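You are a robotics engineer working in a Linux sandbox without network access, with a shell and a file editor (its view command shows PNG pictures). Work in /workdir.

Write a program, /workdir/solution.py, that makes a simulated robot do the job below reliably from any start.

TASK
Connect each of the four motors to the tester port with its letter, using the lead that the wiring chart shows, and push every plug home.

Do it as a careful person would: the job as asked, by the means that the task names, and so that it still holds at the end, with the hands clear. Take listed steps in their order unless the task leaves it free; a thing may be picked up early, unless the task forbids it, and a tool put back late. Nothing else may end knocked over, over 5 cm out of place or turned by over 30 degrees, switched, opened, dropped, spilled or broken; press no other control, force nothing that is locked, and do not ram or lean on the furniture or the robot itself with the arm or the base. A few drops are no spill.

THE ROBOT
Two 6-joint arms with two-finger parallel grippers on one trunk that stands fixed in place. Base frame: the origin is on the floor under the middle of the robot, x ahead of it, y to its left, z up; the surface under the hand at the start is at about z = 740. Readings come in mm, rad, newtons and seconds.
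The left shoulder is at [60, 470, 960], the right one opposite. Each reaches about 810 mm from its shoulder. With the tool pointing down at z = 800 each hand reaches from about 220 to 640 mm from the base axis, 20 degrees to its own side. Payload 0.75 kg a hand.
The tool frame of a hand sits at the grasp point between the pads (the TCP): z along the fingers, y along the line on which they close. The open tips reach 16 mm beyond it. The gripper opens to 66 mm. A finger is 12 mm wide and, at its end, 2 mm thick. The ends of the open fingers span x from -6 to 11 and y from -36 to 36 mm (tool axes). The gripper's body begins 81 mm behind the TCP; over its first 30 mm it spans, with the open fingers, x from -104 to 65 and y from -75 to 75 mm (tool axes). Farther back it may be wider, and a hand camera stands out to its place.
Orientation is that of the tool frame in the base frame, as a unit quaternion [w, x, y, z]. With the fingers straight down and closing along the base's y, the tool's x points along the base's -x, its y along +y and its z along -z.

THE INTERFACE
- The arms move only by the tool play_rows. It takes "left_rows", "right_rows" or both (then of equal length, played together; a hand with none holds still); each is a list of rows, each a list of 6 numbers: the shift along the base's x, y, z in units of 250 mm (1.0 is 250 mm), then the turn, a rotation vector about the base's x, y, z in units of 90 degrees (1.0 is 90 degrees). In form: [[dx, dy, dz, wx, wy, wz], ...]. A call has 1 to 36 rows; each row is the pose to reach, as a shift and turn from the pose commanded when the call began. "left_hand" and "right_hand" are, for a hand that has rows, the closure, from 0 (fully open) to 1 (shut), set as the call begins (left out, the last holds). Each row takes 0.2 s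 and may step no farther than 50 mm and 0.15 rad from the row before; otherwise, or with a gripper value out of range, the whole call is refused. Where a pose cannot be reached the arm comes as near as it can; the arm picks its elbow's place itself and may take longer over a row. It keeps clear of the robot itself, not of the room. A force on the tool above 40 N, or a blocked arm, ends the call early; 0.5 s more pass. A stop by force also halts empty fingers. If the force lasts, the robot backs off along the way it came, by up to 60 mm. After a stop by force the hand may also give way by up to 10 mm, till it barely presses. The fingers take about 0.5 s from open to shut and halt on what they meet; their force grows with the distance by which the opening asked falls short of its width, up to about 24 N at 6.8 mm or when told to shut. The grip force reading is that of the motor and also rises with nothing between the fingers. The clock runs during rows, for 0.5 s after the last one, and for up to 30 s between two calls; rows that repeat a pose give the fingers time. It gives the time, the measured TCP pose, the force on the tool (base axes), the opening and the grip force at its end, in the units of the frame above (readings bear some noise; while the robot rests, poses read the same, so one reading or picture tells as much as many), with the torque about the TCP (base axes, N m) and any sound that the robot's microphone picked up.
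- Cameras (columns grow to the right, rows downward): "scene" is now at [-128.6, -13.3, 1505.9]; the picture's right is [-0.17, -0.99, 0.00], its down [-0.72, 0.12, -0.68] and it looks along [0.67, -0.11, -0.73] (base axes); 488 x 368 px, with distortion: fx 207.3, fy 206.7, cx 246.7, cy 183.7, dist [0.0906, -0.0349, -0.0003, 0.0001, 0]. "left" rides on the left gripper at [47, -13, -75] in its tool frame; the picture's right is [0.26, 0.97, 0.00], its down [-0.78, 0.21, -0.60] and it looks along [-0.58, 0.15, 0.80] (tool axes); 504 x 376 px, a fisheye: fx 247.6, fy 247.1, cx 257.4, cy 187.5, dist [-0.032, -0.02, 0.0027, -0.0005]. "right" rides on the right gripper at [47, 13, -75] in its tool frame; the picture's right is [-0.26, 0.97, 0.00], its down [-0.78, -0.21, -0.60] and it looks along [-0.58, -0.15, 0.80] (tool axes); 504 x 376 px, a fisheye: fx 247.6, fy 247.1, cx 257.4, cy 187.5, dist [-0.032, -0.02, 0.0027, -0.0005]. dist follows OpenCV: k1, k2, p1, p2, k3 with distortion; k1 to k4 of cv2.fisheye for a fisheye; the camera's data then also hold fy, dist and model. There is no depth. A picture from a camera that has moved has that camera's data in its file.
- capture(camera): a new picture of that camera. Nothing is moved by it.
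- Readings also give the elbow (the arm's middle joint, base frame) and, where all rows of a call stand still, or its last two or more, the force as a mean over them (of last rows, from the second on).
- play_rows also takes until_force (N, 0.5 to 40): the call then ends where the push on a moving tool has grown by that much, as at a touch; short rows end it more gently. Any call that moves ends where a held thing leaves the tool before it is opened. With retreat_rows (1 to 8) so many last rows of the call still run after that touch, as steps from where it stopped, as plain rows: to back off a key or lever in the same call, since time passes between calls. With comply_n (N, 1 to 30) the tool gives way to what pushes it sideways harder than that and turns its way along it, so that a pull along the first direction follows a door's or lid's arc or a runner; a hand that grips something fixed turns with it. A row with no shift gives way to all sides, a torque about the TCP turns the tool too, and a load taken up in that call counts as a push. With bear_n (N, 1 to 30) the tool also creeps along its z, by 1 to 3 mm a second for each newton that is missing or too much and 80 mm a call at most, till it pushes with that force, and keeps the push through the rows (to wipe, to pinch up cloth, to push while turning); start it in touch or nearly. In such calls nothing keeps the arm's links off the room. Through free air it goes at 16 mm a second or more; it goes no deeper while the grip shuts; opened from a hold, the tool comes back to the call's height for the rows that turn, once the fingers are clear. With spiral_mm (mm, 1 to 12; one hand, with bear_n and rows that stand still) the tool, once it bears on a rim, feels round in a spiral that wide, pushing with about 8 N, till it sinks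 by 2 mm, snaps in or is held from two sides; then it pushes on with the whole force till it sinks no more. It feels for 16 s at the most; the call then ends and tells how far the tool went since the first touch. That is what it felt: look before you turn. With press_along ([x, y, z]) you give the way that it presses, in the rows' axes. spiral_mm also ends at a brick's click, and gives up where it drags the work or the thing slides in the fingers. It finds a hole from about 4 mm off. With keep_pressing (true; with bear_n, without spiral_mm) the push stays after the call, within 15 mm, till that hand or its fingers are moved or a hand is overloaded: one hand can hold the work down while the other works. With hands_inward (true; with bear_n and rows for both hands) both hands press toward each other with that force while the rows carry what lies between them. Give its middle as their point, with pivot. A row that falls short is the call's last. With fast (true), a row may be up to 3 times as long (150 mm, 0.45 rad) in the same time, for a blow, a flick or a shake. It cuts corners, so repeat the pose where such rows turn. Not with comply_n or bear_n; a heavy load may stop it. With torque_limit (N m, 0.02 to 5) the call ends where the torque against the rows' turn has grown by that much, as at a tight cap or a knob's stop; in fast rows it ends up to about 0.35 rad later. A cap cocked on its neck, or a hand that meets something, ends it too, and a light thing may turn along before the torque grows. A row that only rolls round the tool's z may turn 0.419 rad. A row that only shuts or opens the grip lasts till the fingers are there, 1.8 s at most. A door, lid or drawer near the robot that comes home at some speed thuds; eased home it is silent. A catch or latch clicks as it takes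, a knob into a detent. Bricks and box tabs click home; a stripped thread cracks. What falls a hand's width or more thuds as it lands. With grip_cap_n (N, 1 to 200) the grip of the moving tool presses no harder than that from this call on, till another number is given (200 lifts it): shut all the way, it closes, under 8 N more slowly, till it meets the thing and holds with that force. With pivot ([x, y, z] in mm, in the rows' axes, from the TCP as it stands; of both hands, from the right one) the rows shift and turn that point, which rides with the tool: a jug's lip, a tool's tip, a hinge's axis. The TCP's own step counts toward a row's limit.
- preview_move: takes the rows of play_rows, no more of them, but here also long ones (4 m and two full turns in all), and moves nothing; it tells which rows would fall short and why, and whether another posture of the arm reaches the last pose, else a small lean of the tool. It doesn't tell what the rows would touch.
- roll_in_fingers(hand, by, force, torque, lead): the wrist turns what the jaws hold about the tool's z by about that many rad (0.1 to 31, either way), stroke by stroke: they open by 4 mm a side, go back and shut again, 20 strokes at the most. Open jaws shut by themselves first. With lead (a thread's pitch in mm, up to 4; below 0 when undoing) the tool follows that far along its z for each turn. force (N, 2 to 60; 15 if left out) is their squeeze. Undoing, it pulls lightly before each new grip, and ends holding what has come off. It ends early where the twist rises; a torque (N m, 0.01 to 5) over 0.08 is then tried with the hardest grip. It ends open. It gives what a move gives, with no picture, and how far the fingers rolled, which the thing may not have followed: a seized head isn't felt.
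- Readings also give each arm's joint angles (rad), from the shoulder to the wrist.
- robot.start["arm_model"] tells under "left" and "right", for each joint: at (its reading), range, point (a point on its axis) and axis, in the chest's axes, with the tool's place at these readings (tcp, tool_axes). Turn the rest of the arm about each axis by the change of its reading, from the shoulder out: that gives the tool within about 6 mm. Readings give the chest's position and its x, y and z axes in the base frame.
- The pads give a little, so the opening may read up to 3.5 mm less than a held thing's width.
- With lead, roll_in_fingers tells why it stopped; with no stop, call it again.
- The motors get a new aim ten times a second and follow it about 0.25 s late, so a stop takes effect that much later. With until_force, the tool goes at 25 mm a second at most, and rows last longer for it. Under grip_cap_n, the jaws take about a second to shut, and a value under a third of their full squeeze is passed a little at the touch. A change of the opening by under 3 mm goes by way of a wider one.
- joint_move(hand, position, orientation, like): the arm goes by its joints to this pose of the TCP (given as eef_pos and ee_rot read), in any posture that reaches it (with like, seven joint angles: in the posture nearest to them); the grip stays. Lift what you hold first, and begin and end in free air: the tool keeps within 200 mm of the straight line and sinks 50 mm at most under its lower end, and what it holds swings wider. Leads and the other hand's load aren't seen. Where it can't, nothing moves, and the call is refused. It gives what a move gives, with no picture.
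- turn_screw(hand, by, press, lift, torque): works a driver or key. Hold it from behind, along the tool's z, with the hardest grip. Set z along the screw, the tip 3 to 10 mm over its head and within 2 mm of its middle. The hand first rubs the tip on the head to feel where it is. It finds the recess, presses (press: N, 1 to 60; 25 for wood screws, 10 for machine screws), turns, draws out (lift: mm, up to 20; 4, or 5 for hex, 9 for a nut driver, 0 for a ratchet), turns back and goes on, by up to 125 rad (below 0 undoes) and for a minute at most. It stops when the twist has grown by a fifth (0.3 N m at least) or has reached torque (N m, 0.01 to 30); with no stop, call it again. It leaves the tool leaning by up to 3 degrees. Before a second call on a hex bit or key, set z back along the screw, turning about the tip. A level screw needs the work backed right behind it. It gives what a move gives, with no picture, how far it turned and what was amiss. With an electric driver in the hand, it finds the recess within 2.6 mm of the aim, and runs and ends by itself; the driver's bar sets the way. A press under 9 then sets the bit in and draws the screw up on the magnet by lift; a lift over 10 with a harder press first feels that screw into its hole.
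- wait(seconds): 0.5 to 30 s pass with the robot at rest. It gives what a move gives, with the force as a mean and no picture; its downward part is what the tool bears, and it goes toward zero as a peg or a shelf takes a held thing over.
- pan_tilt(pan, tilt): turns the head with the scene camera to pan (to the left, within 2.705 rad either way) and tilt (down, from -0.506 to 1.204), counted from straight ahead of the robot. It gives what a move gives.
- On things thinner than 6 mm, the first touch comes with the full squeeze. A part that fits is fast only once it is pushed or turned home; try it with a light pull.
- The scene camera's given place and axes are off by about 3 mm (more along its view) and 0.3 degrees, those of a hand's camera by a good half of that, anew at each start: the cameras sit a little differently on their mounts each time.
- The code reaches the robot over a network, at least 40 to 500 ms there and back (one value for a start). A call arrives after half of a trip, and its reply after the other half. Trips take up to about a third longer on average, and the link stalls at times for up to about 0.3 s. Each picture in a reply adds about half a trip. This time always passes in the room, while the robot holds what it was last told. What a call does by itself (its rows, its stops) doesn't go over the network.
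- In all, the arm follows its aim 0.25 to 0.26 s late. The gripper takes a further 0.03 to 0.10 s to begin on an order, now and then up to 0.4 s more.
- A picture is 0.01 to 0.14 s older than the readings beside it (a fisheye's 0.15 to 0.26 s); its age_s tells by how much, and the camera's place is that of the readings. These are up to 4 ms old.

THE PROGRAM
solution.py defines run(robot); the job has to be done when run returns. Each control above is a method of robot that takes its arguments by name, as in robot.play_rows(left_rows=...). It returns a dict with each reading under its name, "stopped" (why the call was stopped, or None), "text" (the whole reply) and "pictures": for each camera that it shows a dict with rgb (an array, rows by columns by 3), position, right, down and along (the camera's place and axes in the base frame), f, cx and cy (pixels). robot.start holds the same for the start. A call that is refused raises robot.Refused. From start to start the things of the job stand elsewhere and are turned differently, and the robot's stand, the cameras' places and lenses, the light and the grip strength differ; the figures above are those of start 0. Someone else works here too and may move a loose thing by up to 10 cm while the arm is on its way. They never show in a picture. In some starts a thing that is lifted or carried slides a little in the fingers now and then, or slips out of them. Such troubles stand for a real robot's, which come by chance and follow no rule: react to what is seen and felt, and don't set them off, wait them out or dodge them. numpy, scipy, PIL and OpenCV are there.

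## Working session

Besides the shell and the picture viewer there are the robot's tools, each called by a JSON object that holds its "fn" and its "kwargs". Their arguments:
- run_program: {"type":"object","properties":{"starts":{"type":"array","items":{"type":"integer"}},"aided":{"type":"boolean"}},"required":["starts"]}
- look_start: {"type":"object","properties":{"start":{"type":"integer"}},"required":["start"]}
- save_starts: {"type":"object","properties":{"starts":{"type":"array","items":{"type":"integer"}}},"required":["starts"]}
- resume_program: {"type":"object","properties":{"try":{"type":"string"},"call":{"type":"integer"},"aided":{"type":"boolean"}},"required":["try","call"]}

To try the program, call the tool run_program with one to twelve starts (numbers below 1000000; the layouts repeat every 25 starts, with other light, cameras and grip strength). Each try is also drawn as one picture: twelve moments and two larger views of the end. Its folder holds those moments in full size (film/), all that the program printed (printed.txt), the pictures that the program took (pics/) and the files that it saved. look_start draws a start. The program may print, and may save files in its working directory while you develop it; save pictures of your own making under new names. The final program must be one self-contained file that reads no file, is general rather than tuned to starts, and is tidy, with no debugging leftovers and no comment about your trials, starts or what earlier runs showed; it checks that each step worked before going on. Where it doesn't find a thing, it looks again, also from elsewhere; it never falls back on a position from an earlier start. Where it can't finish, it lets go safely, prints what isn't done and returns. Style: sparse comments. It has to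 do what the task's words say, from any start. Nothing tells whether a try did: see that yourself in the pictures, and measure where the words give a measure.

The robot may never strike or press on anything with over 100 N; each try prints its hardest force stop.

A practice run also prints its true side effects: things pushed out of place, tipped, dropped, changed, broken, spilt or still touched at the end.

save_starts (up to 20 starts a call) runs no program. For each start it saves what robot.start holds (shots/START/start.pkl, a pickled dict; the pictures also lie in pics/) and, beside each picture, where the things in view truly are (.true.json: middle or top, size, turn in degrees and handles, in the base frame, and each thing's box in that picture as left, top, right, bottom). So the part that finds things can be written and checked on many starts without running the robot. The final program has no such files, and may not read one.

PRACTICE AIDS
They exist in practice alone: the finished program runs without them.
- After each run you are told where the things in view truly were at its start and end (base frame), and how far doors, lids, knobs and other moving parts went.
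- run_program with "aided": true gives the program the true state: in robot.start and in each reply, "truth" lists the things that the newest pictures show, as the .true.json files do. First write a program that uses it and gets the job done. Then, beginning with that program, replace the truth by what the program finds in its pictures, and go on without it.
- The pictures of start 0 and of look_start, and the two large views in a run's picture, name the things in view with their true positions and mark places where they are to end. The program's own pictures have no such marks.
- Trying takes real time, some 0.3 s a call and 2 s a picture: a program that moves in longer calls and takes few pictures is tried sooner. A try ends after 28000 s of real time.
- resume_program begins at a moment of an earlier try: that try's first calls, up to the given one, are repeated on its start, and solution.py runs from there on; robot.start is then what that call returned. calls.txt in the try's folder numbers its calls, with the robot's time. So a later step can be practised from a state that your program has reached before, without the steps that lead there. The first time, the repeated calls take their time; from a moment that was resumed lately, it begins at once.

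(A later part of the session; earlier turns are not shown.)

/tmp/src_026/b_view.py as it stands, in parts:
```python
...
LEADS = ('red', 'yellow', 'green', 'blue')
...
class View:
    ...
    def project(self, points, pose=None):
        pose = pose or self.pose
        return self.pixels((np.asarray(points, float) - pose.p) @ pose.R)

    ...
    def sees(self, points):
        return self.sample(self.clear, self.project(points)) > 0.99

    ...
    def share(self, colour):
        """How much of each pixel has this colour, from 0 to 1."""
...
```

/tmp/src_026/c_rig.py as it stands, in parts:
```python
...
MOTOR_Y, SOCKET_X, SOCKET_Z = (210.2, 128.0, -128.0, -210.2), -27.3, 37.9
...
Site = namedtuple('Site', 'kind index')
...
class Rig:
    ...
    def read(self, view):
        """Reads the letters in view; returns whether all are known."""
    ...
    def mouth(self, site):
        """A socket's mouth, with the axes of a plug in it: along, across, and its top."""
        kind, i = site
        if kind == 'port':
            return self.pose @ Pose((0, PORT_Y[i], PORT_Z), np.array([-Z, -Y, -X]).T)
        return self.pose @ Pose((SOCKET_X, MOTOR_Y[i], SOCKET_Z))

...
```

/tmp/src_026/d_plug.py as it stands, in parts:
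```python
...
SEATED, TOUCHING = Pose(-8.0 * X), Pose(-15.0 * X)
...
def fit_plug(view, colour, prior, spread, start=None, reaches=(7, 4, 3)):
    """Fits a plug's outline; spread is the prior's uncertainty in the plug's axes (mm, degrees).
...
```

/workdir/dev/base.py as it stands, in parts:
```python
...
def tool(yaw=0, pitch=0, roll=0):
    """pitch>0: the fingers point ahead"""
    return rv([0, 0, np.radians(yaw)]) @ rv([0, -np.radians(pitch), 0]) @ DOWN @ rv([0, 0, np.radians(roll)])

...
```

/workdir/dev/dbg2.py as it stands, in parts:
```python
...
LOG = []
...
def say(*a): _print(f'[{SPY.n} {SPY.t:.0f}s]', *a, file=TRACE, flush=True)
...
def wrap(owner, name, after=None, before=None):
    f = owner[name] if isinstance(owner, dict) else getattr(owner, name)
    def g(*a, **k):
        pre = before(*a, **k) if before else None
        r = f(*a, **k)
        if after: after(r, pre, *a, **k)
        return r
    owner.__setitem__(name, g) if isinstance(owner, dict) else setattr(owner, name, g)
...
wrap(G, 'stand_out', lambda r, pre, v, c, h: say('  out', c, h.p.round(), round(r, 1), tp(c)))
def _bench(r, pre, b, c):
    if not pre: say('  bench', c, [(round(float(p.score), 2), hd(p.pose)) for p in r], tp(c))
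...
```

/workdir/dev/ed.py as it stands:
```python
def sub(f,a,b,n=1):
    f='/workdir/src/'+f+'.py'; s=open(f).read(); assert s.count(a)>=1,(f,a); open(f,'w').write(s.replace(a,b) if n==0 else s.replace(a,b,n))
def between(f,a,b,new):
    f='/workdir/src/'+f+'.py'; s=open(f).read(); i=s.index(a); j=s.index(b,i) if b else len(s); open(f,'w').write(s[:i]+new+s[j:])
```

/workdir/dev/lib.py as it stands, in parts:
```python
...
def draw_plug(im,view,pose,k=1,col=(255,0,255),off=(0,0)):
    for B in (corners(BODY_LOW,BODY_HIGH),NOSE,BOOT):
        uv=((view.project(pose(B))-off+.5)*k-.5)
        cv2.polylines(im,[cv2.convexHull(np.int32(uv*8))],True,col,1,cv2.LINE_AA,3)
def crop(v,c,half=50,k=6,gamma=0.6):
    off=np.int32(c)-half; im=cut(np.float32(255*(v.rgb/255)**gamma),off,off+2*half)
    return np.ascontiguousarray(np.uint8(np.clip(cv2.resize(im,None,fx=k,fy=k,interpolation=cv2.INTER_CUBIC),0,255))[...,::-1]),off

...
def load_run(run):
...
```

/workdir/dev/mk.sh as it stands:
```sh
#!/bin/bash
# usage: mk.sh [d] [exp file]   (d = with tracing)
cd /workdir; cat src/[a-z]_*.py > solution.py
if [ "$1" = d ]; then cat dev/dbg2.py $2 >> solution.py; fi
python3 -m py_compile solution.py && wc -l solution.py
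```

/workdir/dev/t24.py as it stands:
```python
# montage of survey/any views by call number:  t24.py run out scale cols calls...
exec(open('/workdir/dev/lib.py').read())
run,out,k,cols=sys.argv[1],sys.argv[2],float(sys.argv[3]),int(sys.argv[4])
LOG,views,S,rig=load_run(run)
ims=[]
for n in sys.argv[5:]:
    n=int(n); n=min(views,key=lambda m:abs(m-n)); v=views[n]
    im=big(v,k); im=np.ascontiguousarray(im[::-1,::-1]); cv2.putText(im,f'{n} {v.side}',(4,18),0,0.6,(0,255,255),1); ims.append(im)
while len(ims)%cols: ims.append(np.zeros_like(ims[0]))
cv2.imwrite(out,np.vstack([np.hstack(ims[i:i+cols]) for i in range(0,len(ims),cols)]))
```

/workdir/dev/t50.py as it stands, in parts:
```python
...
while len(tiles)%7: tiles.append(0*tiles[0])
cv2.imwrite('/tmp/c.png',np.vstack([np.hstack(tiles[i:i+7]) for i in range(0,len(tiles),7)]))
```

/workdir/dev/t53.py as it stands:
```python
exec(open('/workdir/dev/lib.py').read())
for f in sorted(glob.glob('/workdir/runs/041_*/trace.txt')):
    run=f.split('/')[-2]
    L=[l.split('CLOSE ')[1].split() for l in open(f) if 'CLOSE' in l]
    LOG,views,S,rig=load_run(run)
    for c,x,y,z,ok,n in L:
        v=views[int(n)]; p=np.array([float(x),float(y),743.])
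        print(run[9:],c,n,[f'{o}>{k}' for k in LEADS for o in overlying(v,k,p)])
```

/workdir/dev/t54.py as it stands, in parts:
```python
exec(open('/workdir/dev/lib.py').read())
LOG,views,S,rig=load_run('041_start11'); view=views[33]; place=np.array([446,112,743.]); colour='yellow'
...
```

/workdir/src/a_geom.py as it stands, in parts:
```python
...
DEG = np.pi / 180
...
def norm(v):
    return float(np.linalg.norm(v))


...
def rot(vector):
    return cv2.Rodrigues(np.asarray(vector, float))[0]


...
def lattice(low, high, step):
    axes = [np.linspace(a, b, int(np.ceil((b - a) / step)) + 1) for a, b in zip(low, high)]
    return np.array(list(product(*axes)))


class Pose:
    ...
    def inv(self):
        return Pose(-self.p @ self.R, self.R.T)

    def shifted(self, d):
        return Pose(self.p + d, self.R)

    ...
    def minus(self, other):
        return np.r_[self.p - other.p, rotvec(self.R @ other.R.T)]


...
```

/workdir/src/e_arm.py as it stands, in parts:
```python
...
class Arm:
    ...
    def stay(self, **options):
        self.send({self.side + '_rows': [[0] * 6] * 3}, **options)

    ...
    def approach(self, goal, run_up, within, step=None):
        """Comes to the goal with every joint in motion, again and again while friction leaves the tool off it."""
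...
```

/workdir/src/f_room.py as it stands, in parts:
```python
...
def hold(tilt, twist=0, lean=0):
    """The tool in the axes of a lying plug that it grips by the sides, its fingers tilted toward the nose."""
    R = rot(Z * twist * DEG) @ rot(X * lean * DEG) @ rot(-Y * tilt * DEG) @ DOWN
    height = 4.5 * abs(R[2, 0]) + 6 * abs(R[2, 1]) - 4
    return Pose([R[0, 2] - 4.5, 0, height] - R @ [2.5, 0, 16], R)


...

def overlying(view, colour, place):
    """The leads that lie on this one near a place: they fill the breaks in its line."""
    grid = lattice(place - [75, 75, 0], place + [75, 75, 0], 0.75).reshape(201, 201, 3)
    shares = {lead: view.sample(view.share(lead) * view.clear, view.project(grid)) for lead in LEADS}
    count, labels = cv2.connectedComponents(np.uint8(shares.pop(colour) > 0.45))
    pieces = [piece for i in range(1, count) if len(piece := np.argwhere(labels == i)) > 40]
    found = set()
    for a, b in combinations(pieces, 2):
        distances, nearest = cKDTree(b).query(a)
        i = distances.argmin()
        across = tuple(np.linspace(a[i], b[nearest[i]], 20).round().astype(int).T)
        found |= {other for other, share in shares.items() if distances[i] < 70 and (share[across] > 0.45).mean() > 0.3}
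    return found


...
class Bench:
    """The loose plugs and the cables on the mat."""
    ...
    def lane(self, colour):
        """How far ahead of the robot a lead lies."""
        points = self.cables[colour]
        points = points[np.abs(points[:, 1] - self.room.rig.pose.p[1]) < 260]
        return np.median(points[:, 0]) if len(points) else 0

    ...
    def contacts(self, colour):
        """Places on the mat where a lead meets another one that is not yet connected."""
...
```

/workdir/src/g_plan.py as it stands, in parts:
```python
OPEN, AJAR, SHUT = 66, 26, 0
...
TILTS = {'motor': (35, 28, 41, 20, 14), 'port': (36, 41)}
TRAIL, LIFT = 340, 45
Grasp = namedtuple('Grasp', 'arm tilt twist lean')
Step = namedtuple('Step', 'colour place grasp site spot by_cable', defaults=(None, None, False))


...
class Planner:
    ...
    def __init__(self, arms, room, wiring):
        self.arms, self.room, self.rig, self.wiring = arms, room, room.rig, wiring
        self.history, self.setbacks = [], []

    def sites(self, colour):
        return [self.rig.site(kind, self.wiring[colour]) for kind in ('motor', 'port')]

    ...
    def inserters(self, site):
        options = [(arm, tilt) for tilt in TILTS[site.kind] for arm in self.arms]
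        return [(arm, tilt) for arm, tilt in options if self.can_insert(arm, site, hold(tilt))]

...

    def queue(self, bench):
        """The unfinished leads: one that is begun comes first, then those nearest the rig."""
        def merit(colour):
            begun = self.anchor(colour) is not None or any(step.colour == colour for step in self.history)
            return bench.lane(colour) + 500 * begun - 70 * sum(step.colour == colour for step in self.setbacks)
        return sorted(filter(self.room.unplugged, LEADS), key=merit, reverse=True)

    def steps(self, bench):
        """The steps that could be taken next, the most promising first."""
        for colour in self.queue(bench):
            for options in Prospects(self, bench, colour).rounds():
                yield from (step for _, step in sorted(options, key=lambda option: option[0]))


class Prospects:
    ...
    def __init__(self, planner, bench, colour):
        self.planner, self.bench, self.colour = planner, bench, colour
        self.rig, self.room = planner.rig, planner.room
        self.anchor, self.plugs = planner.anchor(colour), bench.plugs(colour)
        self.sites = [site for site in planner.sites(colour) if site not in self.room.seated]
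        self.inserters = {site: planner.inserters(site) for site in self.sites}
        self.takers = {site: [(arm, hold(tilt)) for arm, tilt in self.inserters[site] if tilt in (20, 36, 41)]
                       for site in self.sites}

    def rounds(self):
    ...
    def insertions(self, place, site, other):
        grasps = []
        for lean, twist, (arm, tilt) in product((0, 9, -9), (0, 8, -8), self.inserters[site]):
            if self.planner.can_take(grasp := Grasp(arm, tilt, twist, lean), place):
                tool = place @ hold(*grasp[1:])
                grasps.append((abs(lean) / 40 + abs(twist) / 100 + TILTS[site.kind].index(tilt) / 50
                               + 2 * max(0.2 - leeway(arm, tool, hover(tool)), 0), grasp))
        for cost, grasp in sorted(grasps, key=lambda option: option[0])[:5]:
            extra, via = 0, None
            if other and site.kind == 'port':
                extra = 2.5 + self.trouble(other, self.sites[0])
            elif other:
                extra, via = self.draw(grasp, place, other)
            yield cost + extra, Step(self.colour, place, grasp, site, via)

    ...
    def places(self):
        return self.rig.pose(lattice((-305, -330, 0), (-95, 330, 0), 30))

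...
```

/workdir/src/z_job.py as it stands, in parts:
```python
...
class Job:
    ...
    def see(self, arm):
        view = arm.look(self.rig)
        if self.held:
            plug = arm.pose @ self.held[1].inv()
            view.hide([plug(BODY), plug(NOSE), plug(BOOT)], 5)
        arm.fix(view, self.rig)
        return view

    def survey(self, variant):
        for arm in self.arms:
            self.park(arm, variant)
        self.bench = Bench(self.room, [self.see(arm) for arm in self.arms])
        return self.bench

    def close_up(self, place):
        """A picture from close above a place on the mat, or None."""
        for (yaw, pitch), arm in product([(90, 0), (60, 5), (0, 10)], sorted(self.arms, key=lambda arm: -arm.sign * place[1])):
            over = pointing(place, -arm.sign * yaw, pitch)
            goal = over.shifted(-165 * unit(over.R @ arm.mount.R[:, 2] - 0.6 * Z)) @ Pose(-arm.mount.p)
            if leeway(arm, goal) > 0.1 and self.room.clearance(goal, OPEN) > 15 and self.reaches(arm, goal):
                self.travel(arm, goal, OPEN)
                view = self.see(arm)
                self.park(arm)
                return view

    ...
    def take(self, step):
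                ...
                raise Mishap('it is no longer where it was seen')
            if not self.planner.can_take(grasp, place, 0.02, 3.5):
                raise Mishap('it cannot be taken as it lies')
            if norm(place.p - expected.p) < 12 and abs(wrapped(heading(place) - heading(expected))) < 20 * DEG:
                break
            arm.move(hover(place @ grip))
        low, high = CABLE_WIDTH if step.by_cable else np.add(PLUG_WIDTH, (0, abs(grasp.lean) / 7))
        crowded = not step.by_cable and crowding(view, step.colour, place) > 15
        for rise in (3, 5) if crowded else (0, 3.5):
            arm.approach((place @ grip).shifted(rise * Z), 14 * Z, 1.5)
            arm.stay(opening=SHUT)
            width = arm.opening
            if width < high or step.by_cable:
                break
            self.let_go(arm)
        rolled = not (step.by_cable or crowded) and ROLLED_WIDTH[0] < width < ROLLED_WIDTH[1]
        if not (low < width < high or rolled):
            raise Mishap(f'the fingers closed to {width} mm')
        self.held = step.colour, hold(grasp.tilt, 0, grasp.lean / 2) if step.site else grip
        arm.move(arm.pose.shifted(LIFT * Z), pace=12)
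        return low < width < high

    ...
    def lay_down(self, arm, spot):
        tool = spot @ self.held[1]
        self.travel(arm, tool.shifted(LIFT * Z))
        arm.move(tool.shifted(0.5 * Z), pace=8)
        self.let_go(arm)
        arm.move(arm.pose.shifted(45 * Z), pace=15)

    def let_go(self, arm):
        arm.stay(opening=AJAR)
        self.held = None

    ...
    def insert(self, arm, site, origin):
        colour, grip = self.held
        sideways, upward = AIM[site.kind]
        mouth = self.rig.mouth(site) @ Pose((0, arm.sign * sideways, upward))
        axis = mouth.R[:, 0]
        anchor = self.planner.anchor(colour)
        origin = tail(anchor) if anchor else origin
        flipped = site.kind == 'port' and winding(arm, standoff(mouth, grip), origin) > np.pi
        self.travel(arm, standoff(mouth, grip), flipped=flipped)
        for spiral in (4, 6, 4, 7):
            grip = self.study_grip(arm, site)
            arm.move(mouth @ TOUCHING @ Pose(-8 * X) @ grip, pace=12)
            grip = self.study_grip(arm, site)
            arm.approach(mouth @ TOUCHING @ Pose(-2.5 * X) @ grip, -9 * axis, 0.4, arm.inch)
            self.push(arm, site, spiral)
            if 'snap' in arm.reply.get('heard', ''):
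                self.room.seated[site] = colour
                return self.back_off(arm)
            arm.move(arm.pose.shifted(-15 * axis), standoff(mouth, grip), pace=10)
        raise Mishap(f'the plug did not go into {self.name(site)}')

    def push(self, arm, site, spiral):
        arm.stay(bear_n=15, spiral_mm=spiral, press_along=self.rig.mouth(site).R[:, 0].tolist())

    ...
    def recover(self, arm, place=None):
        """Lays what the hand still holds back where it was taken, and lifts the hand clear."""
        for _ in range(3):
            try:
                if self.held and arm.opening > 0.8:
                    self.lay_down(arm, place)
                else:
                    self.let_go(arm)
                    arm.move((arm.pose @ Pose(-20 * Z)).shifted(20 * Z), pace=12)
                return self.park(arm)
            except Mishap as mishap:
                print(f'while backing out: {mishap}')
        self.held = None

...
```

```bash
cd /workdir; python3 - <<'E'
exec(open('dev/ed.py').read())
sub('f_room',"(share[across] > 0.45).mean() > 0.3","share[across].mean() > 0.2")
E
python3 dev/t53.py | awk '{printf "%s%s%s:", $1,substr($2,1,1),$3; for(i=4;i<=NF;i++) printf "%s",$i; printf " "}'; echo; cat dev/sm.py; python3 dev/sm.py 036 | head -60 | cut -c1-200
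```

```text
1y25:[] 1y29:['yellow>blue'] 1g33:[] 11r25:['red>blue'] 11y29:['green>yellow'] 11y33:['green>yellow'] 13r25:['blue>red'] 13y29:['yellow>green'] 14r25:['green>red'] 14r29:['green>red'] 15r25:['yellow>red'] 15y29:['yellow>red','green>yellow'] 15g33:['green>yellow'] 17r25:['blue>red'] 17y29:['green>yellow'] 18r25:[] 18r29:[] 19y25:['yellow>green'] 3r25:['green>red'] 4r25:['blue>red','yellow>green'] 4r29:[] 4y33:['blue>red','yellow>green'] 4g37:['blue>red','yellow>green'] 4g41:[] 8y25:[] 8y29:[] 9r25:['red>yellow','red>green'] 9r29:['red>green'] 9y33:['red>yellow','green>yellow'] 
import re,sys,glob
# compact story of each try
for pat in sys.argv[1:]:
  for d in sorted(glob.glob(f'/workdir/runs/{pat}*'),key=lambda d:int(d.split('start')[1])):
    out=[]; last=''
    for l in open(d+'/trace.txt'):
        m=re.match(r'\[(\d+) (\d+)s\] (.*)',l)
        if not m:
            if 'Error' in l: out.append(l.strip())
            continue
        n,t,x=m.groups(); x=x.strip()
        if x.startswith('STEP'):
            k=re.match(r'STEP (\w)\w+ (\w*) *\[.*?\] (\w)\w+ \(.*?\) (\w+ ?\w?)',x)
            out.append(f"\n  {n}:{k[1]}{k[3].upper()} {k[2]}{'move' if k[4].startswith('None') else k[4]}")
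        elif 'since the first touch' in x: out.append('+' if 'snap' in x else 'PUSH' if last.startswith('stay') else 'MISS')
        elif x.startswith('>>') and 'chart' not in x and not re.match(r'>> (motor|port) .: \w+ lead',x): out.append(f'<{n} {x[3:110]}>')
        elif x.startswith('!') and 'preview' not in x and 'out of reach' not in x: out.append(f'!{n} {x[2:90]}')
        elif x.startswith('END'): out.append(f'\n  END {t}s')
        last=x
    s=' '.join(out); s=re.sub(r'(\+|move) \n ',r'\1',s)
    print(d.split('/')[-1],s)
036_start3 
  26:gL move 42:gL motor Y + 74:gL port Y + 99:rL motor X + 123:rL port X <125 red lead: it cannot be taken as it lies> 
  131:rL port X <142 red lead: the fingers closed to 0.0 mm> 
  148:rL port X + 182:yR motor E MISS + 216:yR port E + 238:bR motor Z + 267:bR port Z + END 626s
036_start10 
  26:gR move 48:gL motor Y + 72:gL port Y + 102:yR move 122:yR motor E + 153:yR port E + 183:rL motor X + 207:rL port X + 242:bR motor Z + 274:bR port Z MISS + END 602s
036_start11 
  26:yR motor E + 63:yL port E MISS <89 yellow lead: the plug does not sit in the fingers as it should> 
  99:yL move 113:yL port E <129 yellow lead: the fingers closed to 10.8 mm> 
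  137:yL port E <145 yellow lead: the fingers closed to 10.8 mm> 
  152:yL move 169:yL move <171 yellow lead: it cannot be taken as it lies> 
  178:yL move <180 yellow lead: it cannot be taken as it lies> 
  186:yL CABLEmove 201:yL port E <203 yellow lead: it cannot be taken as it lies> 
  209:yL port E <216 yellow lead: the fingers closed to 2.3 mm> 
  223:yL port E <232 yellow lead: the plug does not sit in the fingers as it should> 
  241:gL motor Y + 273:gL port Y + 307:bR motor Z + 339:bL port Z + 376:rL motor X + 407:rL port X <419 red lead: the plug does not sit in the fingers as it should> 
  428:rR move 451:rL port X <453 red lead: it cannot be taken as it lies> 
  459:rL port X <463 red lead: it cannot be taken as it lies> 
  469:rL port X <479 red lead: the plug does not sit in the fingers as it should> !483 play_rows ['stopped in row 4 (left hand): the held thing left the tool; the commanded po <483 while backing out: 
  490:rR move !508 play_rows ['heard: pop'] <532 red lead: no longer home in motor X> 
  535:rL motor X + 562:rL port X 
  580:rL port X 
  595:rL move 610:rL port X <612 red lead: it cannot be taken as it lies> 
  618:rL port X <622 red lead: it is no longer where it was seen> 
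  628:rL move !641 play_rows ['heard: pop'] <657 blue lead: no longer home in port Z> 
  660:bL port Z <664 blue lead: it cannot be taken as it lies> 
  670:bL port Z <675 blue lead: it is no longer where it was seen> 
  681:bL move <683 blue lead: it cannot be taken as it lies> 
  689:bL port Z <691 blue lead: it cannot be taken as it lies> 
  697:bL CABLEmove 716:bL port Z <718 blue lead: it cannot be taken as it lies> 
  725:bL port Z <728 blue lead: it cannot be taken as it lies> 
  734:bL port Z <738 blue lead: it cannot be taken as it lies> 
  744:bL move <756 blue lead: the fingers closed to 0.0 mm> 
  763:yL port E <765 yellow lead: it is no longer where it was seen> 
  772:bL CABLEmove 792:bL port Z <805 blue lead: the plug does not sit in the fingers as it should> 
  815:bL move !821 play_rows ['stopped in row 1 (left hand): the force on the tool passed its limit at 64 N <821 blue lead: the fingers closed to 0.0 mm> 
  829:yL port E <831 yellow lead: it is no longer where it was seen> 
  837:bL move 857:yL port E <859 yellow lead: it is no longer where it was seen> 
  865:yL move !876 play_rows ['heard: pop'] <901 yellow lead: no longer home in motor E> <901 stopping: too many tries have failed> <901 motor E: NOT connected> <901 port X: NOT connected> <901 port Z
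  END 1838s
036_start13 
  26:yR motor E + 60:yR port E + 84:gL motor Y + 116:gR port Y + 147:bR motor Z + 170:bR port Z + 198:rL motor X MISS MISS + 257:rR port X + <301 yellow lead: no longer home in motor E> 
  304:yR motor E MISS <330 yellow lead: the plug does not sit in the fingers as it should> 
  338:yR motor E + END 705s
036_start14 
  26:gR move 42:gR move 56:gL motor Y + 89:gR port Y + 124:rL move 140:rL motor X + 171:rR port X + 205:yR motor E + 232:yR port E + 265:bR motor Z MISS + 312:bR port Z + END 645s
036_start15 
  26:rL motor X + 58:rL port X + 91:yR motor E 
  111:yR move 127:yR motor E 
  156:yR motor E 
  171:yL move <176 yellow lead: the fingers closed to 10.8 mm> 
  182:yR move 198:yR motor E 
  220:yR motor E !228 play_rows ['stopped in row 8 (right hand): the force on the tool passed its limit at 40  <228 yellow lead: stopped in row 8 (right hand): the force on the tool passed its limit a
  235:gL motor Y + 265:gL port Y + 297:yR move 311:yR move 330:yR move 347:yR motor E 
  370:bR motor Z + 397:bR port Z + 424:yR move 438:yR motor E 
  457:yR motor E 
  481:yR motor E 
  499:yR move 513:yR move 527:yL move 548:yR motor E + 582:yL move 599:yR port E 
  614:yR port E 
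  628:yL move 645:yR move 665:yR port E 
```

```bash
cd /workdir; ls runs | cut -d_ -f1 | uniq -c | tr '\n' ' ' | tr -s ' '; echo; python3 dev/sm.py 028 029 030 031 032 033 036 2>/dev/null | grep -oE "[rygb][LR] (port|motor) [XYZE]( MISS)*( \+| <[0-9]+ [a-z]+ lead: the plug does not)" | sed -E 's/<[0-9]+ [a-z]+ lead: the plug does not/SIT/' | cut -c2- | sort | uniq -c
```

```text
 1 002 1 003 1 004 1 005 1 006 2 007 1 008 2 009 1 010 1 011 1 012 1 013 1 014 2 015 1 016 1 017 1 018 1 019 1 020 1 021 1 022 2 023 8 024 1 025 6 026 2 027 1 028 1 029 1 030 1 031 6 032 6 033 1 034 1 035 10 036 1 037 1 038 1 039 12 040 12 041 
     16 L motor X +
      1 L motor X MISS MISS +
     15 L motor Y +
      1 L motor Y MISS +
      5 L port E +
      1 L port E MISS SIT
      1 L port E SIT
      9 L port X +
      3 L port X MISS +
      2 L port X SIT
     12 L port Y +
      1 L port Y MISS +
      5 L port Z +
      1 L port Z SIT
     13 R motor E +
      4 R motor E MISS +
      1 R motor E MISS MISS +
      1 R motor E MISS SIT
      2 R motor E SIT
     14 R motor Z +
      1 R motor Z MISS +
      1 R motor Z MISS MISS +
      9 R port E +
      1 R port E SIT
      3 R port X +
      3 R port Y +
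     10 R port Z +
      1 R port Z MISS +
```

```bash
cd /workdir; grep -l "does not sit" runs/03[2-6]*/trace.txt | while read f; do echo $f $(grep "does not sit" $f | cut -d' ' -f1 | tr -d '[' | tr '\n' ' '); done; cat > dev/t55.py <<'E'
exec(open('/workdir/dev/lib.py').read())
import re
tiles=[]
for f in sorted(glob.glob('/workdir/runs/03[2-6]*/trace.txt')):
    L=[re.match(r'\[(\d+) .*>> (\w+) lead',l).groups() for l in open(f) if 'does not sit' in l]
    if not L: continue
    run=f.split('/')[-2]; LOG,views,S,rig=load_run(run)
    for n,c in L:
        v=views[int(n)]
        grip=hold(36); exp=v.tool@grip.inv()
        res=[]
        for a in (0,15,-15,30,-30,45,-45,60,-60):
            piv=grip([2.5,0,10]); p=exp@Pose(piv,rot(Y*a*DEG))@Pose(-piv)
            pose,l=fit_plug(v,c,p,(3,2,3,4,8,3)); res.append((l,a,pose))
        l,a,pose=max(res,key=lambda r:r[0])
        im,off=crop(v,v.project(exp.p),half=65,k=2,gamma=0.7); draw_plug(im,v,pose,2,off=off)
        cv2.putText(im,f'{run} {n} op{v.opening}',(3,14),0,0.45,(255,255,255),1); cv2.putText(im,f'l{l} a{a}',(3,30),0,0.45,(255,255,255),1); tiles.append(im)
while len(tiles)%6: tiles.append(0*tiles[0])
cv2.imwrite('/tmp/c.png',np.vstack([np.hstack(tiles[i:i+6]) for i in range(0,len(tiles),6)]))
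E
python3 dev/t55.py
```

```text
runs/036_start11/trace.txt 89 232 419 479 805
runs/036_start13/trace.txt 330
runs/036_start16/trace.txt 516
runs/036_start19/trace.txt 250 873
```

View /tmp/c.png

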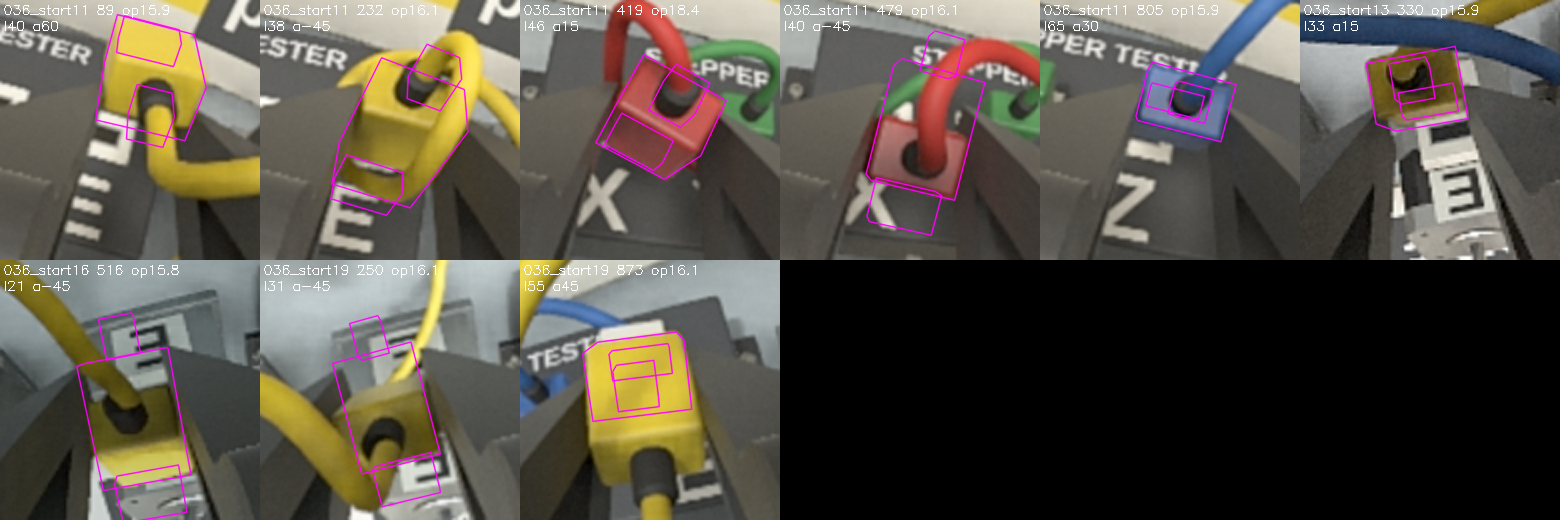

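```bash
cd /workdir; python3 - <<'E'
exec(open('dev/ed.py').read())
# top lead first
sub('g_plan',"        self.history, self.setbacks = [], []\n","        self.history, self.setbacks, self.covers = [], [], {}\n")
between('g_plan','    def queue(self','    def steps(self','''    def begun(self, colour):
        return any(step.colour == colour for step in self.history)

    def queue(self, bench):
        """The unfinished leads: one that is begun comes first, then those on top, then those nearest the rig."""
        def merit(colour):
            setbacks = sum(step.colour == colour for step in self.setbacks)
            return bench.lane(colour) + 900 * self.begun(colour) - 300 * len(self.covers.get(colour, ())) - 130 * setbacks
        return sorted(filter(self.room.unplugged, LEADS), key=merit, reverse=True)

''')
sub('z_job',"""        self.bench = Bench(self.room, [self.see(arm) for arm in self.arms])
        return self.bench
""","""        self.bench = Bench(self.room, [self.see(arm) for arm in self.arms])
        self.sort_out()
        return self.bench

    def sort_out(self):
        \"\"\"Looks closely at the crossings of a lead that is next, since lifting it from under another would kink that.\"\"\"
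        covers = self.planner.covers = {}
        while (colour := self.planner.queue(self.bench)[0]) not in covers and not self.planner.begun(colour):
            covers[colour] = set()
            for place in self.bench.contacts(colour):
                if view := self.close_up(place):
                    covers[colour] |= set(filter(self.room.unplugged, overlying(view, colour, place)))
""")
# own-side hand
sub('g_plan',"""        self.takers = {site: [(arm, hold(tilt)) for arm, tilt in self.inserters[site] if tilt in (20, 36, 41)]
                       for site in self.sites}
""","""        self.side = np.sign(MOTOR_Y[planner.sites(colour)[0].index])
        self.takers = {}
        for site, options in self.inserters.items():
            takers = [(arm, hold(tilt)) for arm, tilt in options if tilt in (20, 36, 41)]
            self.takers[site] = [taker for taker in takers if taker[0].sign == self.side] or takers
""")
sub('g_plan',"""                grasps.append((abs(lean) / 40 + abs(twist) / 100 + TILTS[site.kind].index(tilt) / 50
""","""                grasps.append((abs(lean) / 40 + abs(twist) / 100 + TILTS[site.kind].index(tilt) / 50
                               + CROSSING_OVER * (arm.sign != self.side)
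""")
sub('g_plan',"TRAIL, LIFT = 340, 45\n","TRAIL, LIFT = 340, 45\n# A hand that comes from the far side of a lead's motor is apt to get the cable wound round it.\nCROSSING_OVER = 1.8\n")
sub('g_plan',"lattice((-305, -330, 0), (-95, 330, 0), 30)","lattice((-305, -270, 0), (-95, 270, 0), 30)")
# take
sub('z_job',"""        for rise in (3, 5) if crowded else (0, 3.5):
            arm.approach((place @ grip).shifted(rise * Z), 14 * Z, 1.5)
            arm.stay(opening=SHUT)
            width = arm.opening
            if width < high or step.by_cable:
                break
            self.let_go(arm)
""","""        for rise in (3, 5) if crowded else (0, 3.5):
            if arm.opening < AJAR - 3:
                self.let_go(arm)
            arm.approach((place @ grip).shifted(rise * Z), 14 * Z, 1.5)
            arm.stay(opening=SHUT)
            width = arm.opening
            if width < high or step.by_cable:
                break
""")
sub('z_job',"""            arm.approach(mouth @ TOUCHING @ Pose(-2.5 * X) @ grip, -9 * axis, 0.4, arm.inch)
            self.push(arm, site, spiral)
""","""            if arm.approach(mouth @ TOUCHING @ Pose(-2.5 * X) @ grip, -9 * axis, 0.4, arm.inch) < 1:
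                self.push(arm, site, spiral)
""")
sub('z_job',"                    self.lay_down(arm, place)\n","                    self.lay_down(arm, place.shifted(8 * Z))\n")
s=open('dev/dbg2.py').read()
if 'overlying' not in s:
    s=s.replace("def _bench(","wrap(G, 'overlying', lambda r, pre, v, c, p: say('  over', c, p.round(), r))\ndef _bench(",1); open('dev/dbg2.py','w').write(s)
E
dev/mk.sh d
```

```text
1798 solution.py
```

{"fn": "run_program", "kwargs": {"starts": [11,15,16,19]}}

```text
start 11: the program ran to its end; ended at 748 s after 418 calls; force stops 0; side effects: none; picture: runs/042_start11/film.png
truly, at the start (base frame, mm): blue motor lead middle [311.0, 38.0, 743.0]; blue motor plug middle [282.0, 227.0, 746.0], turned 1.0 degrees; blue motor plug middle [352.0, -149.0, 746.0], turned -170.0 degrees; red motor lead middle [269.0, 18.0, 744.0]; red motor plug middle [338.0, 191.0, 746.0], turned -34.0 degrees; red motor plug middle [283.0, -164.0, 746.0], turned -157.0 degrees; yellow motor lead middle [454.0, 52.0, 743.0]; yellow motor plug middle [473.0, 242.0, 746.0], turned -2.0 degrees; yellow motor plug middle [436.0, -139.0, 746.0], turned 175.0 degrees; green motor lead middle [442.0, 114.0, 744.0]; green motor plug middle [401.0, 301.0, 746.0], turned 6.0 degrees; green motor plug middle [487.0, -72.0, 746.0], turned -171.0 degrees; towel tray middle [440.0, 555.0, 752.0], turned -90.0 degrees; control board middle [455.0, -335.0, 750.0], turned -93.0 degrees; fan bridge middle [305.0, -370.0, 750.0], turned -87.0 degrees; wiring chart middle [703.0, 81.0, 873.0], turned -95.0 degrees
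truly, at the end (base frame, mm): blue motor lead middle [472.0, -23.0, 800.0]; blue motor plug middle [539.0, 71.0, 784.0], turned 91.0 degrees; blue motor plug middle [505.0, -120.0, 779.0], turned -90.0 degrees; red motor lead middle [457.0, 185.0, 782.0]; red motor plug middle [505.0, 218.0, 779.0], turned -90.0 degrees; red motor plug middle [539.0, 148.0, 785.0], turned 91.0 degrees; yellow motor lead middle [461.0, -3.0, 788.0]; yellow motor plug middle [539.0, 33.0, 784.0], turned 89.0 degrees; yellow motor plug middle [505.0, -38.0, 779.0], turned -90.0 degrees; green motor lead middle [462.0, 199.0, 769.0]; green motor plug middle [502.0, 297.0, 778.0], turned -76.0 degrees; green motor plug middle [540.0, 110.0, 785.0], turned 89.0 degrees; control board middle [455.0, -335.0, 750.0], turned -93.0 degrees; fan bridge middle [305.0, -370.0, 750.0], turned -87.0 degrees; towel tray middle [440.0, 555.0, 752.0], turned -90.0 degrees; wiring chart middle [703.0, 81.0, 873.0], turned -95.0 degrees

start 15: the program ran to its end; ended at 616 s after 323 calls; force stops 0; side effects: none; picture: runs/042_start15/film.png
truly, at the start (base frame, mm): blue motor lead middle [285.0, -131.0, 743.0]; blue motor plug middle [265.0, 60.0, 746.0], turned 6.0 degrees; blue motor plug middle [306.0, -322.0, 746.0], turned -174.0 degrees; red motor lead middle [461.0, -63.0, 743.0]; red motor plug middle [460.0, 128.0, 746.0], turned -3.0 degrees; red motor plug middle [459.0, -253.0, 746.0], turned 176.0 degrees; yellow motor lead middle [450.0, -67.0, 744.0]; yellow motor plug middle [500.0, 118.0, 746.0], turned -10.0 degrees; yellow motor plug middle [407.0, -253.0, 746.0], turned 173.0 degrees; green motor lead middle [414.0, 40.0, 743.0]; green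 motor plug middle [407.0, 232.0, 746.0], turned 2.0 degrees; green motor plug middle [417.0, -152.0, 749.0], turned 180.0 degrees
truly, at the end (base frame, mm): blue motor lead middle [475.0, -124.0, 795.0]; blue motor plug middle [540.0, -29.0, 784.0], turned 89.0 degrees; blue motor plug middle [505.0, -220.0, 779.0], turned -90.0 degrees; red motor lead middle [460.0, 95.0, 776.0]; red motor plug middle [505.0, 118.0, 779.0], turned -90.0 degrees; red motor plug middle [539.0, 47.0, 784.0], turned 88.0 degrees; yellow motor lead middle [461.0, -102.0, 780.0]; yellow motor plug middle [539.0, -68.0, 785.0], turned 91.0 degrees; yellow motor plug middle [505.0, -138.0, 779.0], turned -90.0 degrees; green motor lead middle [483.0, 107.0, 784.0]; green motor plug middle [505.0, 200.0, 779.0], turned -90.0 degrees; green motor plug middle [540.0, 9.0, 784.0], turned 89.0 degrees; control board middle [455.0, -435.0, 750.0], turned -93.0 degrees; towel tray middle [440.0, 455.0, 752.0], turned -90.0 degrees; fan bridge middle [305.0, -470.0, 750.0], turned -87.0 degrees; wiring chart middle [710.0, -69.0, 873.0], turned -100.0 degrees

start 16: the program ran to its end; ended at 600 s after 339 calls; force stops 0; side effects: none; picture: runs/042_start16/film.png
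truly, at the start (base frame, mm): blue motor lead middle [252.0, 51.0, 743.0]; blue motor plug middle [279.0, 241.0, 746.0], turned -8.0 degrees; blue motor plug middle [225.0, -139.0, 746.0], turned 172.0 degrees; red motor lead middle [307.0, 29.0, 743.0]; red motor plug middle [340.0, 218.0, 746.0], turned -10.0 degrees; red motor plug middle [274.0, -160.0, 746.0], turned 170.0 degrees; yellow motor lead middle [413.0, 5.0, 743.0]; yellow motor plug middle [468.0, 189.0, 746.0], turned -17.0 degrees; yellow motor plug middle [358.0, -179.0, 746.0], turned 163.0 degrees; green motor lead middle [482.0, 99.0, 743.0]; green motor plug middle [489.0, 291.0, 746.0], turned -2.0 degrees; green motor plug middle [475.0, -93.0, 746.0], turned 178.0 degrees; control board middle [455.0, -385.0, 750.0], turned -93.0 degrees; fan bridge middle [305.0, -420.0, 750.0], turned -87.0 degrees; wiring chart middle [709.0, 56.0, 873.0], turned -85.0 degrees
truly, at the end (base frame, mm): blue motor lead middle [473.0, -73.0, 796.0]; blue motor plug middle [540.0, 21.0, 784.0], turned 90.0 degrees; blue motor plug middle [505.0, -170.0, 779.0], turned -90.0 degrees; red motor lead middle [458.0, 134.0, 782.0]; red motor plug middle [505.0, 168.0, 779.0], turned -91.0 degrees; red motor plug middle [540.0, 97.0, 784.0], turned 90.0 degrees; yellow motor lead middle [463.0, -51.0, 780.0]; yellow motor plug middle [540.0, -17.0, 784.0], turned 92.0 degrees; yellow motor plug middle [505.0, -88.0, 779.0], turned -89.0 degrees; green motor lead middle [484.0, 157.0, 778.0]; green motor plug middle [505.0, 250.0, 779.0], turned -90.0 degrees; green motor plug middle [540.0, 59.0, 784.0], turned 90.0 degrees; control board middle [455.0, -385.0, 750.0], turned -93.0 degrees; fan bridge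 middle [305.0, -420.0, 750.0], turned -87.0 degrees; towel tray middle [440.0, 505.0, 752.0], turned -90.0 degrees; wiring chart middle [709.0, 56.0, 873.0], turned -85.0 degrees

start 19: the program ran to its end; ended at 475 s after 267 calls; force stops 0; side effects: none; picture: runs/042_start19/film.png
truly, at the start (base frame, mm): blue motor lead middle [301.0, -16.0, 743.0]; blue motor plug middle [305.0, 176.0, 746.0], turned -1.0 degrees; blue motor plug middle [296.0, -208.0, 746.0], turned 179.0 degrees; red motor lead middle [354.0, 44.0, 743.0]; red motor plug middle [380.0, 234.0, 746.0], turned -8.0 degrees; red motor plug middle [329.0, -147.0, 746.0], turned 172.0 degrees; yellow motor lead middle [447.0, -125.0, 744.0]; yellow motor plug middle [468.0, 65.0, 746.0], turned -12.0 degrees; yellow motor plug middle [442.0, -317.0, 746.0], turned 178.0 degrees; green motor lead middle [457.0, -8.0, 743.0]; green motor plug middle [429.0, 181.0, 746.0], turned 3.0 degrees; green motor plug middle [492.0, -196.0, 746.0], turned -173.0 degrees; control board middle [455.0, -435.0, 750.0], turned -93.0 degrees; fan bridge middle [305.0, -470.0, 750.0], turned -87.0 degrees; wiring chart middle [713.0, 12.0, 873.0], turned -82.0 degrees; towel tray middle [440.0, 455.0, 752.0], turned -90.0 degrees
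truly, at the end (base frame, mm): blue motor lead middle [474.0, -123.0, 795.0]; blue motor plug middle [540.0, -29.0, 784.0], turned 91.0 degrees; blue motor plug middle [505.0, -220.0, 779.0], turned -90.0 degrees; red motor lead middle [455.0, 83.0, 780.0]; red motor plug middle [505.0, 118.0, 779.0], turned -90.0 degrees; red motor plug middle [539.0, 47.0, 784.0], turned 89.0 degrees; yellow motor lead middle [463.0, -100.0, 780.0]; yellow motor plug middle [540.0, -67.0, 784.0], turned 90.0 degrees; yellow motor plug middle [505.0, -138.0, 779.0], turned -90.0 degrees; green motor lead middle [482.0, 107.0, 779.0]; green motor plug middle [505.0, 200.0, 779.0], turned -90.0 degrees; green motor plug middle [540.0, 9.0, 784.0], turned 90.0 degrees; control board middle [455.0, -435.0, 750.0], turned -93.0 degrees; towel tray middle [440.0, 455.0, 752.0], turned -90.0 degrees; fan bridge middle [305.0, -470.0, 750.0], turned -87.0 degrees; wiring chart middle [713.0, 12.0, 873.0], turned -82.0 degrees
```

```bash
cd /workdir; python3 dev/sm.py 042 | cut -c1-260; grep -n "out green\|pop" runs/042_start11/trace.txt | cut -c1-200; grep -c REFUSED runs/042*/trace.txt
```

```text
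042_start11 
  42:gL motor Y + 76:gL port Y + 102:yR motor E + 131:yL move 145:yL move 162:yL move 179:yL port E + 222:rL motor X + 260:rL port X + 284:bR motor Z + 319:bL move 335:bL move 350:bL move 366:bL move 383:bL port Z + END 748s
042_start15 
  42:gL motor Y + 82:gL port Y <91 green lead: the plug has shifted too far in the fingers> 
  100:gL port Y + 137:yR motor E MISS + 179:yR port E + 204:rL motor X + 230:rL port X + 258:bR motor Z + 287:bR port Z + END 616s
042_start16 
  32:gL move 48:gL motor Y + 80:gL port Y + 112:yR motor E + 144:yR port E + 170:rL motor X + 202:rL port X + 226:bR motor Z + 253:bL move 271:bL move 290:bL port Z MISS + END 600s
042_start19 
  34:yR motor E + 60:yR port E + 85:gL motor Y + 113:gL port Y + 138:rL motor X + 168:rL port X + 198:bR motor Z + 224:bR port Z + PUSH 
  END 475s
39:[71 124s]   out green [498. 298. 778.] -0.4 []
59:[97 168s]   out green [534. 107. 783.] -0.1 []
251:[411 722s]   out green [498. 298. 778.] 0.7 []
252:[411 722s]   out green [534. 107. 783.] inf []
261:[417 743s]   out green [534. 107. 783.] 0.7 []
runs/042_start11/trace.txt:0
runs/042_start15/trace.txt:0
runs/042_start16/trace.txt:0
runs/042_start19/trace.txt:0
```

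View /workdir/runs/042_start11/film.png

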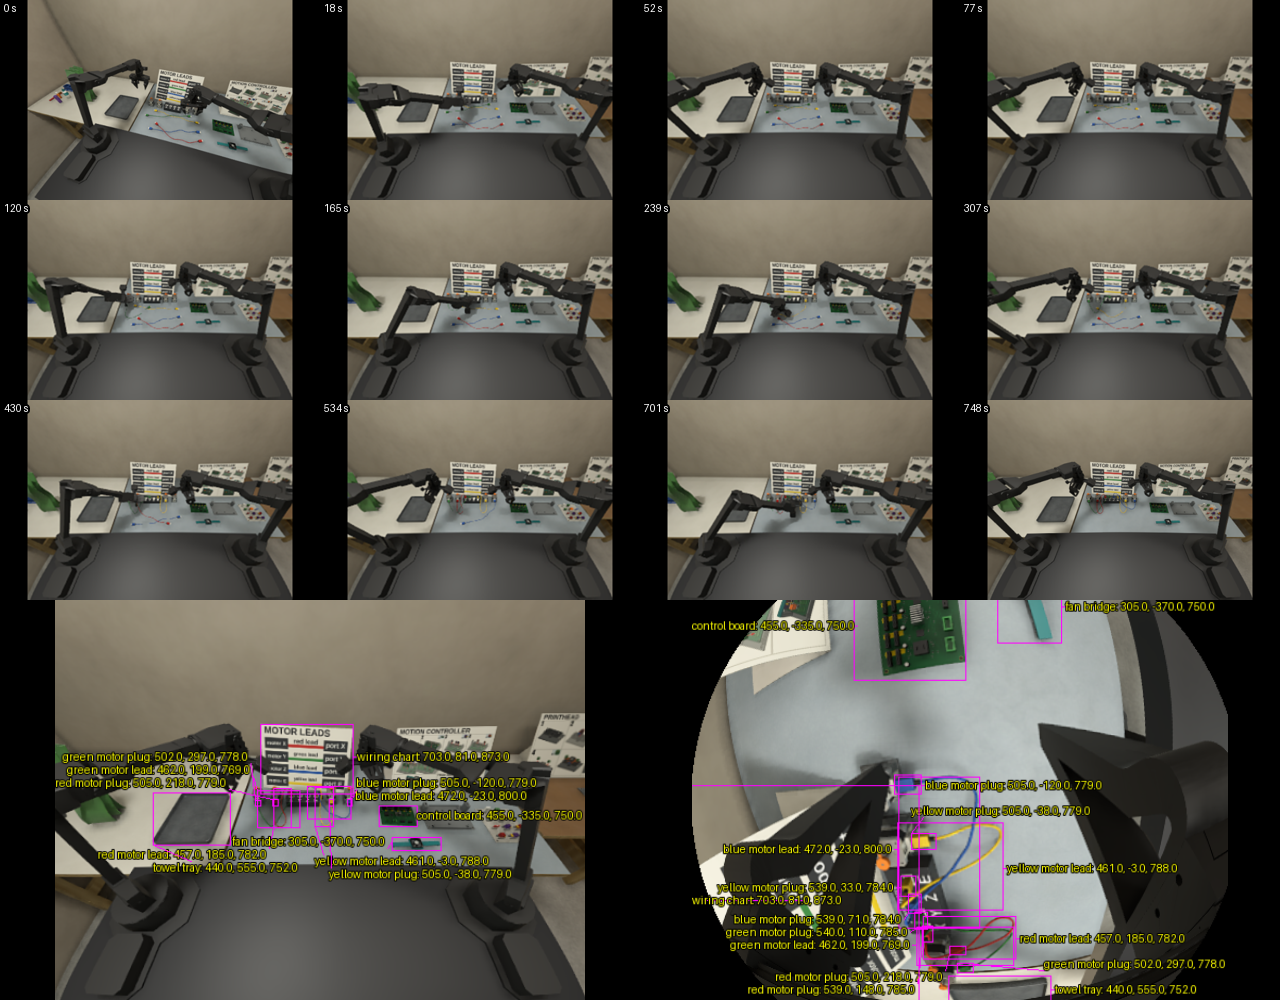

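```bash
cd /workdir; cat > dev/t56.py <<'E'
exec(open('/workdir/dev/lib.py').read())
run,kind,i,colour=sys.argv[1:5]; first=int(sys.argv[5])
LOG,views,S,rig=load_run(run); home=rig.mouth(Site(kind,int(i)))@SEATED
tiles=[]
for n,v in views.items():
    if n<first or not v.sees(home.p[None])[0] or norm(home.p-v.pose.p)>330: continue
    d=norm(home.p-v.pose.p); half=int(30*248/d)
    im,off=crop(v,v.project(home.p),half=half,k=200/2/half,gamma=0.7); draw_plug(im,v,home,200/2/half,off=off); im=cv2.resize(im,(200,200))
    pose,l=fit_plug(v,colour,home,(4,2,2,4,8,10)); x=(home.inv()@pose).minus(Pose((0,0,0)))
    cv2.putText(im,f'{n} {v.side[0]} l{l}',(3,14),0,0.45,(255,255,255),1); cv2.putText(im,f'{x[:3].round(1)} {(x[3:]/DEG).round()}'.replace('. ',' ').replace('  ',' '),(1,195),0,0.33,(0,255,255),1); tiles.append(im)
tiles=tiles[::max(1,int(np.ceil(len(tiles)/27)))] if len(sys.argv)<7 else tiles[:27]
while len(tiles)%9: tiles.append(0*tiles[0])
cv2.imwrite('/tmp/c.png',np.vstack([np.hstack(tiles[i:i+9]) for i in range(0,len(tiles),9)]))
E
python3 dev/t56.py 042_start11 motor 0 green 70
```

```text
(no output)
```

View /tmp/c.png

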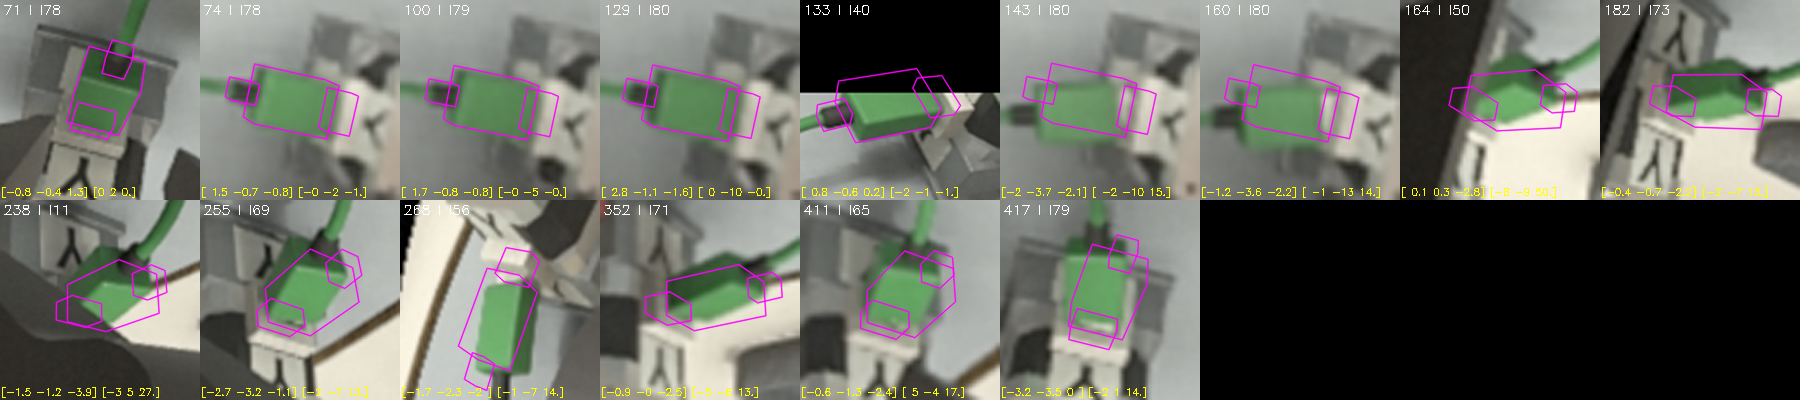

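```bash
cd /workdir; awk -F'[][ ]' '$2>=128 && $2<=182' runs/042_start11/trace.txt | grep -v "fix " | cut -c1-170; python3 dev/t24.py 042_start11 /tmp/c.png 1 4 129 133 143 147 160 164 177 182
```

```text
[130 222s]   bench yellow [(0.89, [470, 245, 746, 56])] []
[131 222s] STEP yellow  [470, 245, 746, 56] left (-30, 180, 0) None [378, 238, 746, 69]
[133 228s]   tips True [-3.7 -1.9  2. ]
[133 228s]   fit 88 [0.2 0.2 0.3 1.  0.3 1.5] at [468.5 244.2 746.3] []
[133 228s]   crowding 0
[135 232s]   approach [1.3] [ 1.  -0.8 -1.4] F [-4.3  4.3  2.7]
[136 233s]   stay {'opening': 0} opening 15.9 moved [ 0.1 -0.4 -0.2]
[140 241s]   stay {'opening': 26} opening 23.7 moved [-0.1 -2.5 -1.3]
[144 245s]   bench yellow [(0.88, [399, 234, 746, 64])] []
[145 245s] STEP yellow  [399, 234, 746, 64] left (0, 0, 0) None [378, 178, 746, 75]
[148 256s]   fit 54 [-3.7 -1.1  8.3 -2.9 -0.3 -0.3] at [399.2 234.4 754.3] []
[148 256s]   crowding 29
[150 259s]   approach [1.5] [ 1.2 -0.9 -1.2] F [-4.4  2.3  2.2]
[151 261s]   stay {'opening': 0} opening 15.9 moved [ 0.5 -0.3 -0.5]
[155 267s]   stay {'opening': 26} opening 25.8 moved [-1.7  1.9 -6.8]
[161 277s]   bench yellow [(0.91, [380, 182, 746, 52])] []
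[162 277s] STEP yellow  [380, 182, 746, 52] left (15, 0, 0) None [438, 208, 746, 52]
[164 286s]   fit 79 [ 0.   0.4  0.2 -0.   0.   2.1] at [379.2 181.3 746.2] []
[164 286s]   crowding 0
[168 292s]   approach [2.4, 0.6] [-0.4 -0.4 -0.5] F [-2.5  2.   2.3]
[169 293s]   stay {'opening': 0} opening 15.9 moved [ 0.4 -0.3 -0.1]
[173 299s]   stay {'opening': 26} opening 25.5 moved [ 0.6  0.3 -2.3]
[178 308s]   bench yellow [(0.89, [436, 214, 746, 52])] []
[179 308s] STEP yellow  [436, 214, 746, 52] left (36, 0, 0) port E None
[182 318s]   fit 70 [ 4.   0.8 -3.5  0.5  0.5 -2.6] at [436.9 218.1 742.5] []
[182 318s]   crowding 9
```

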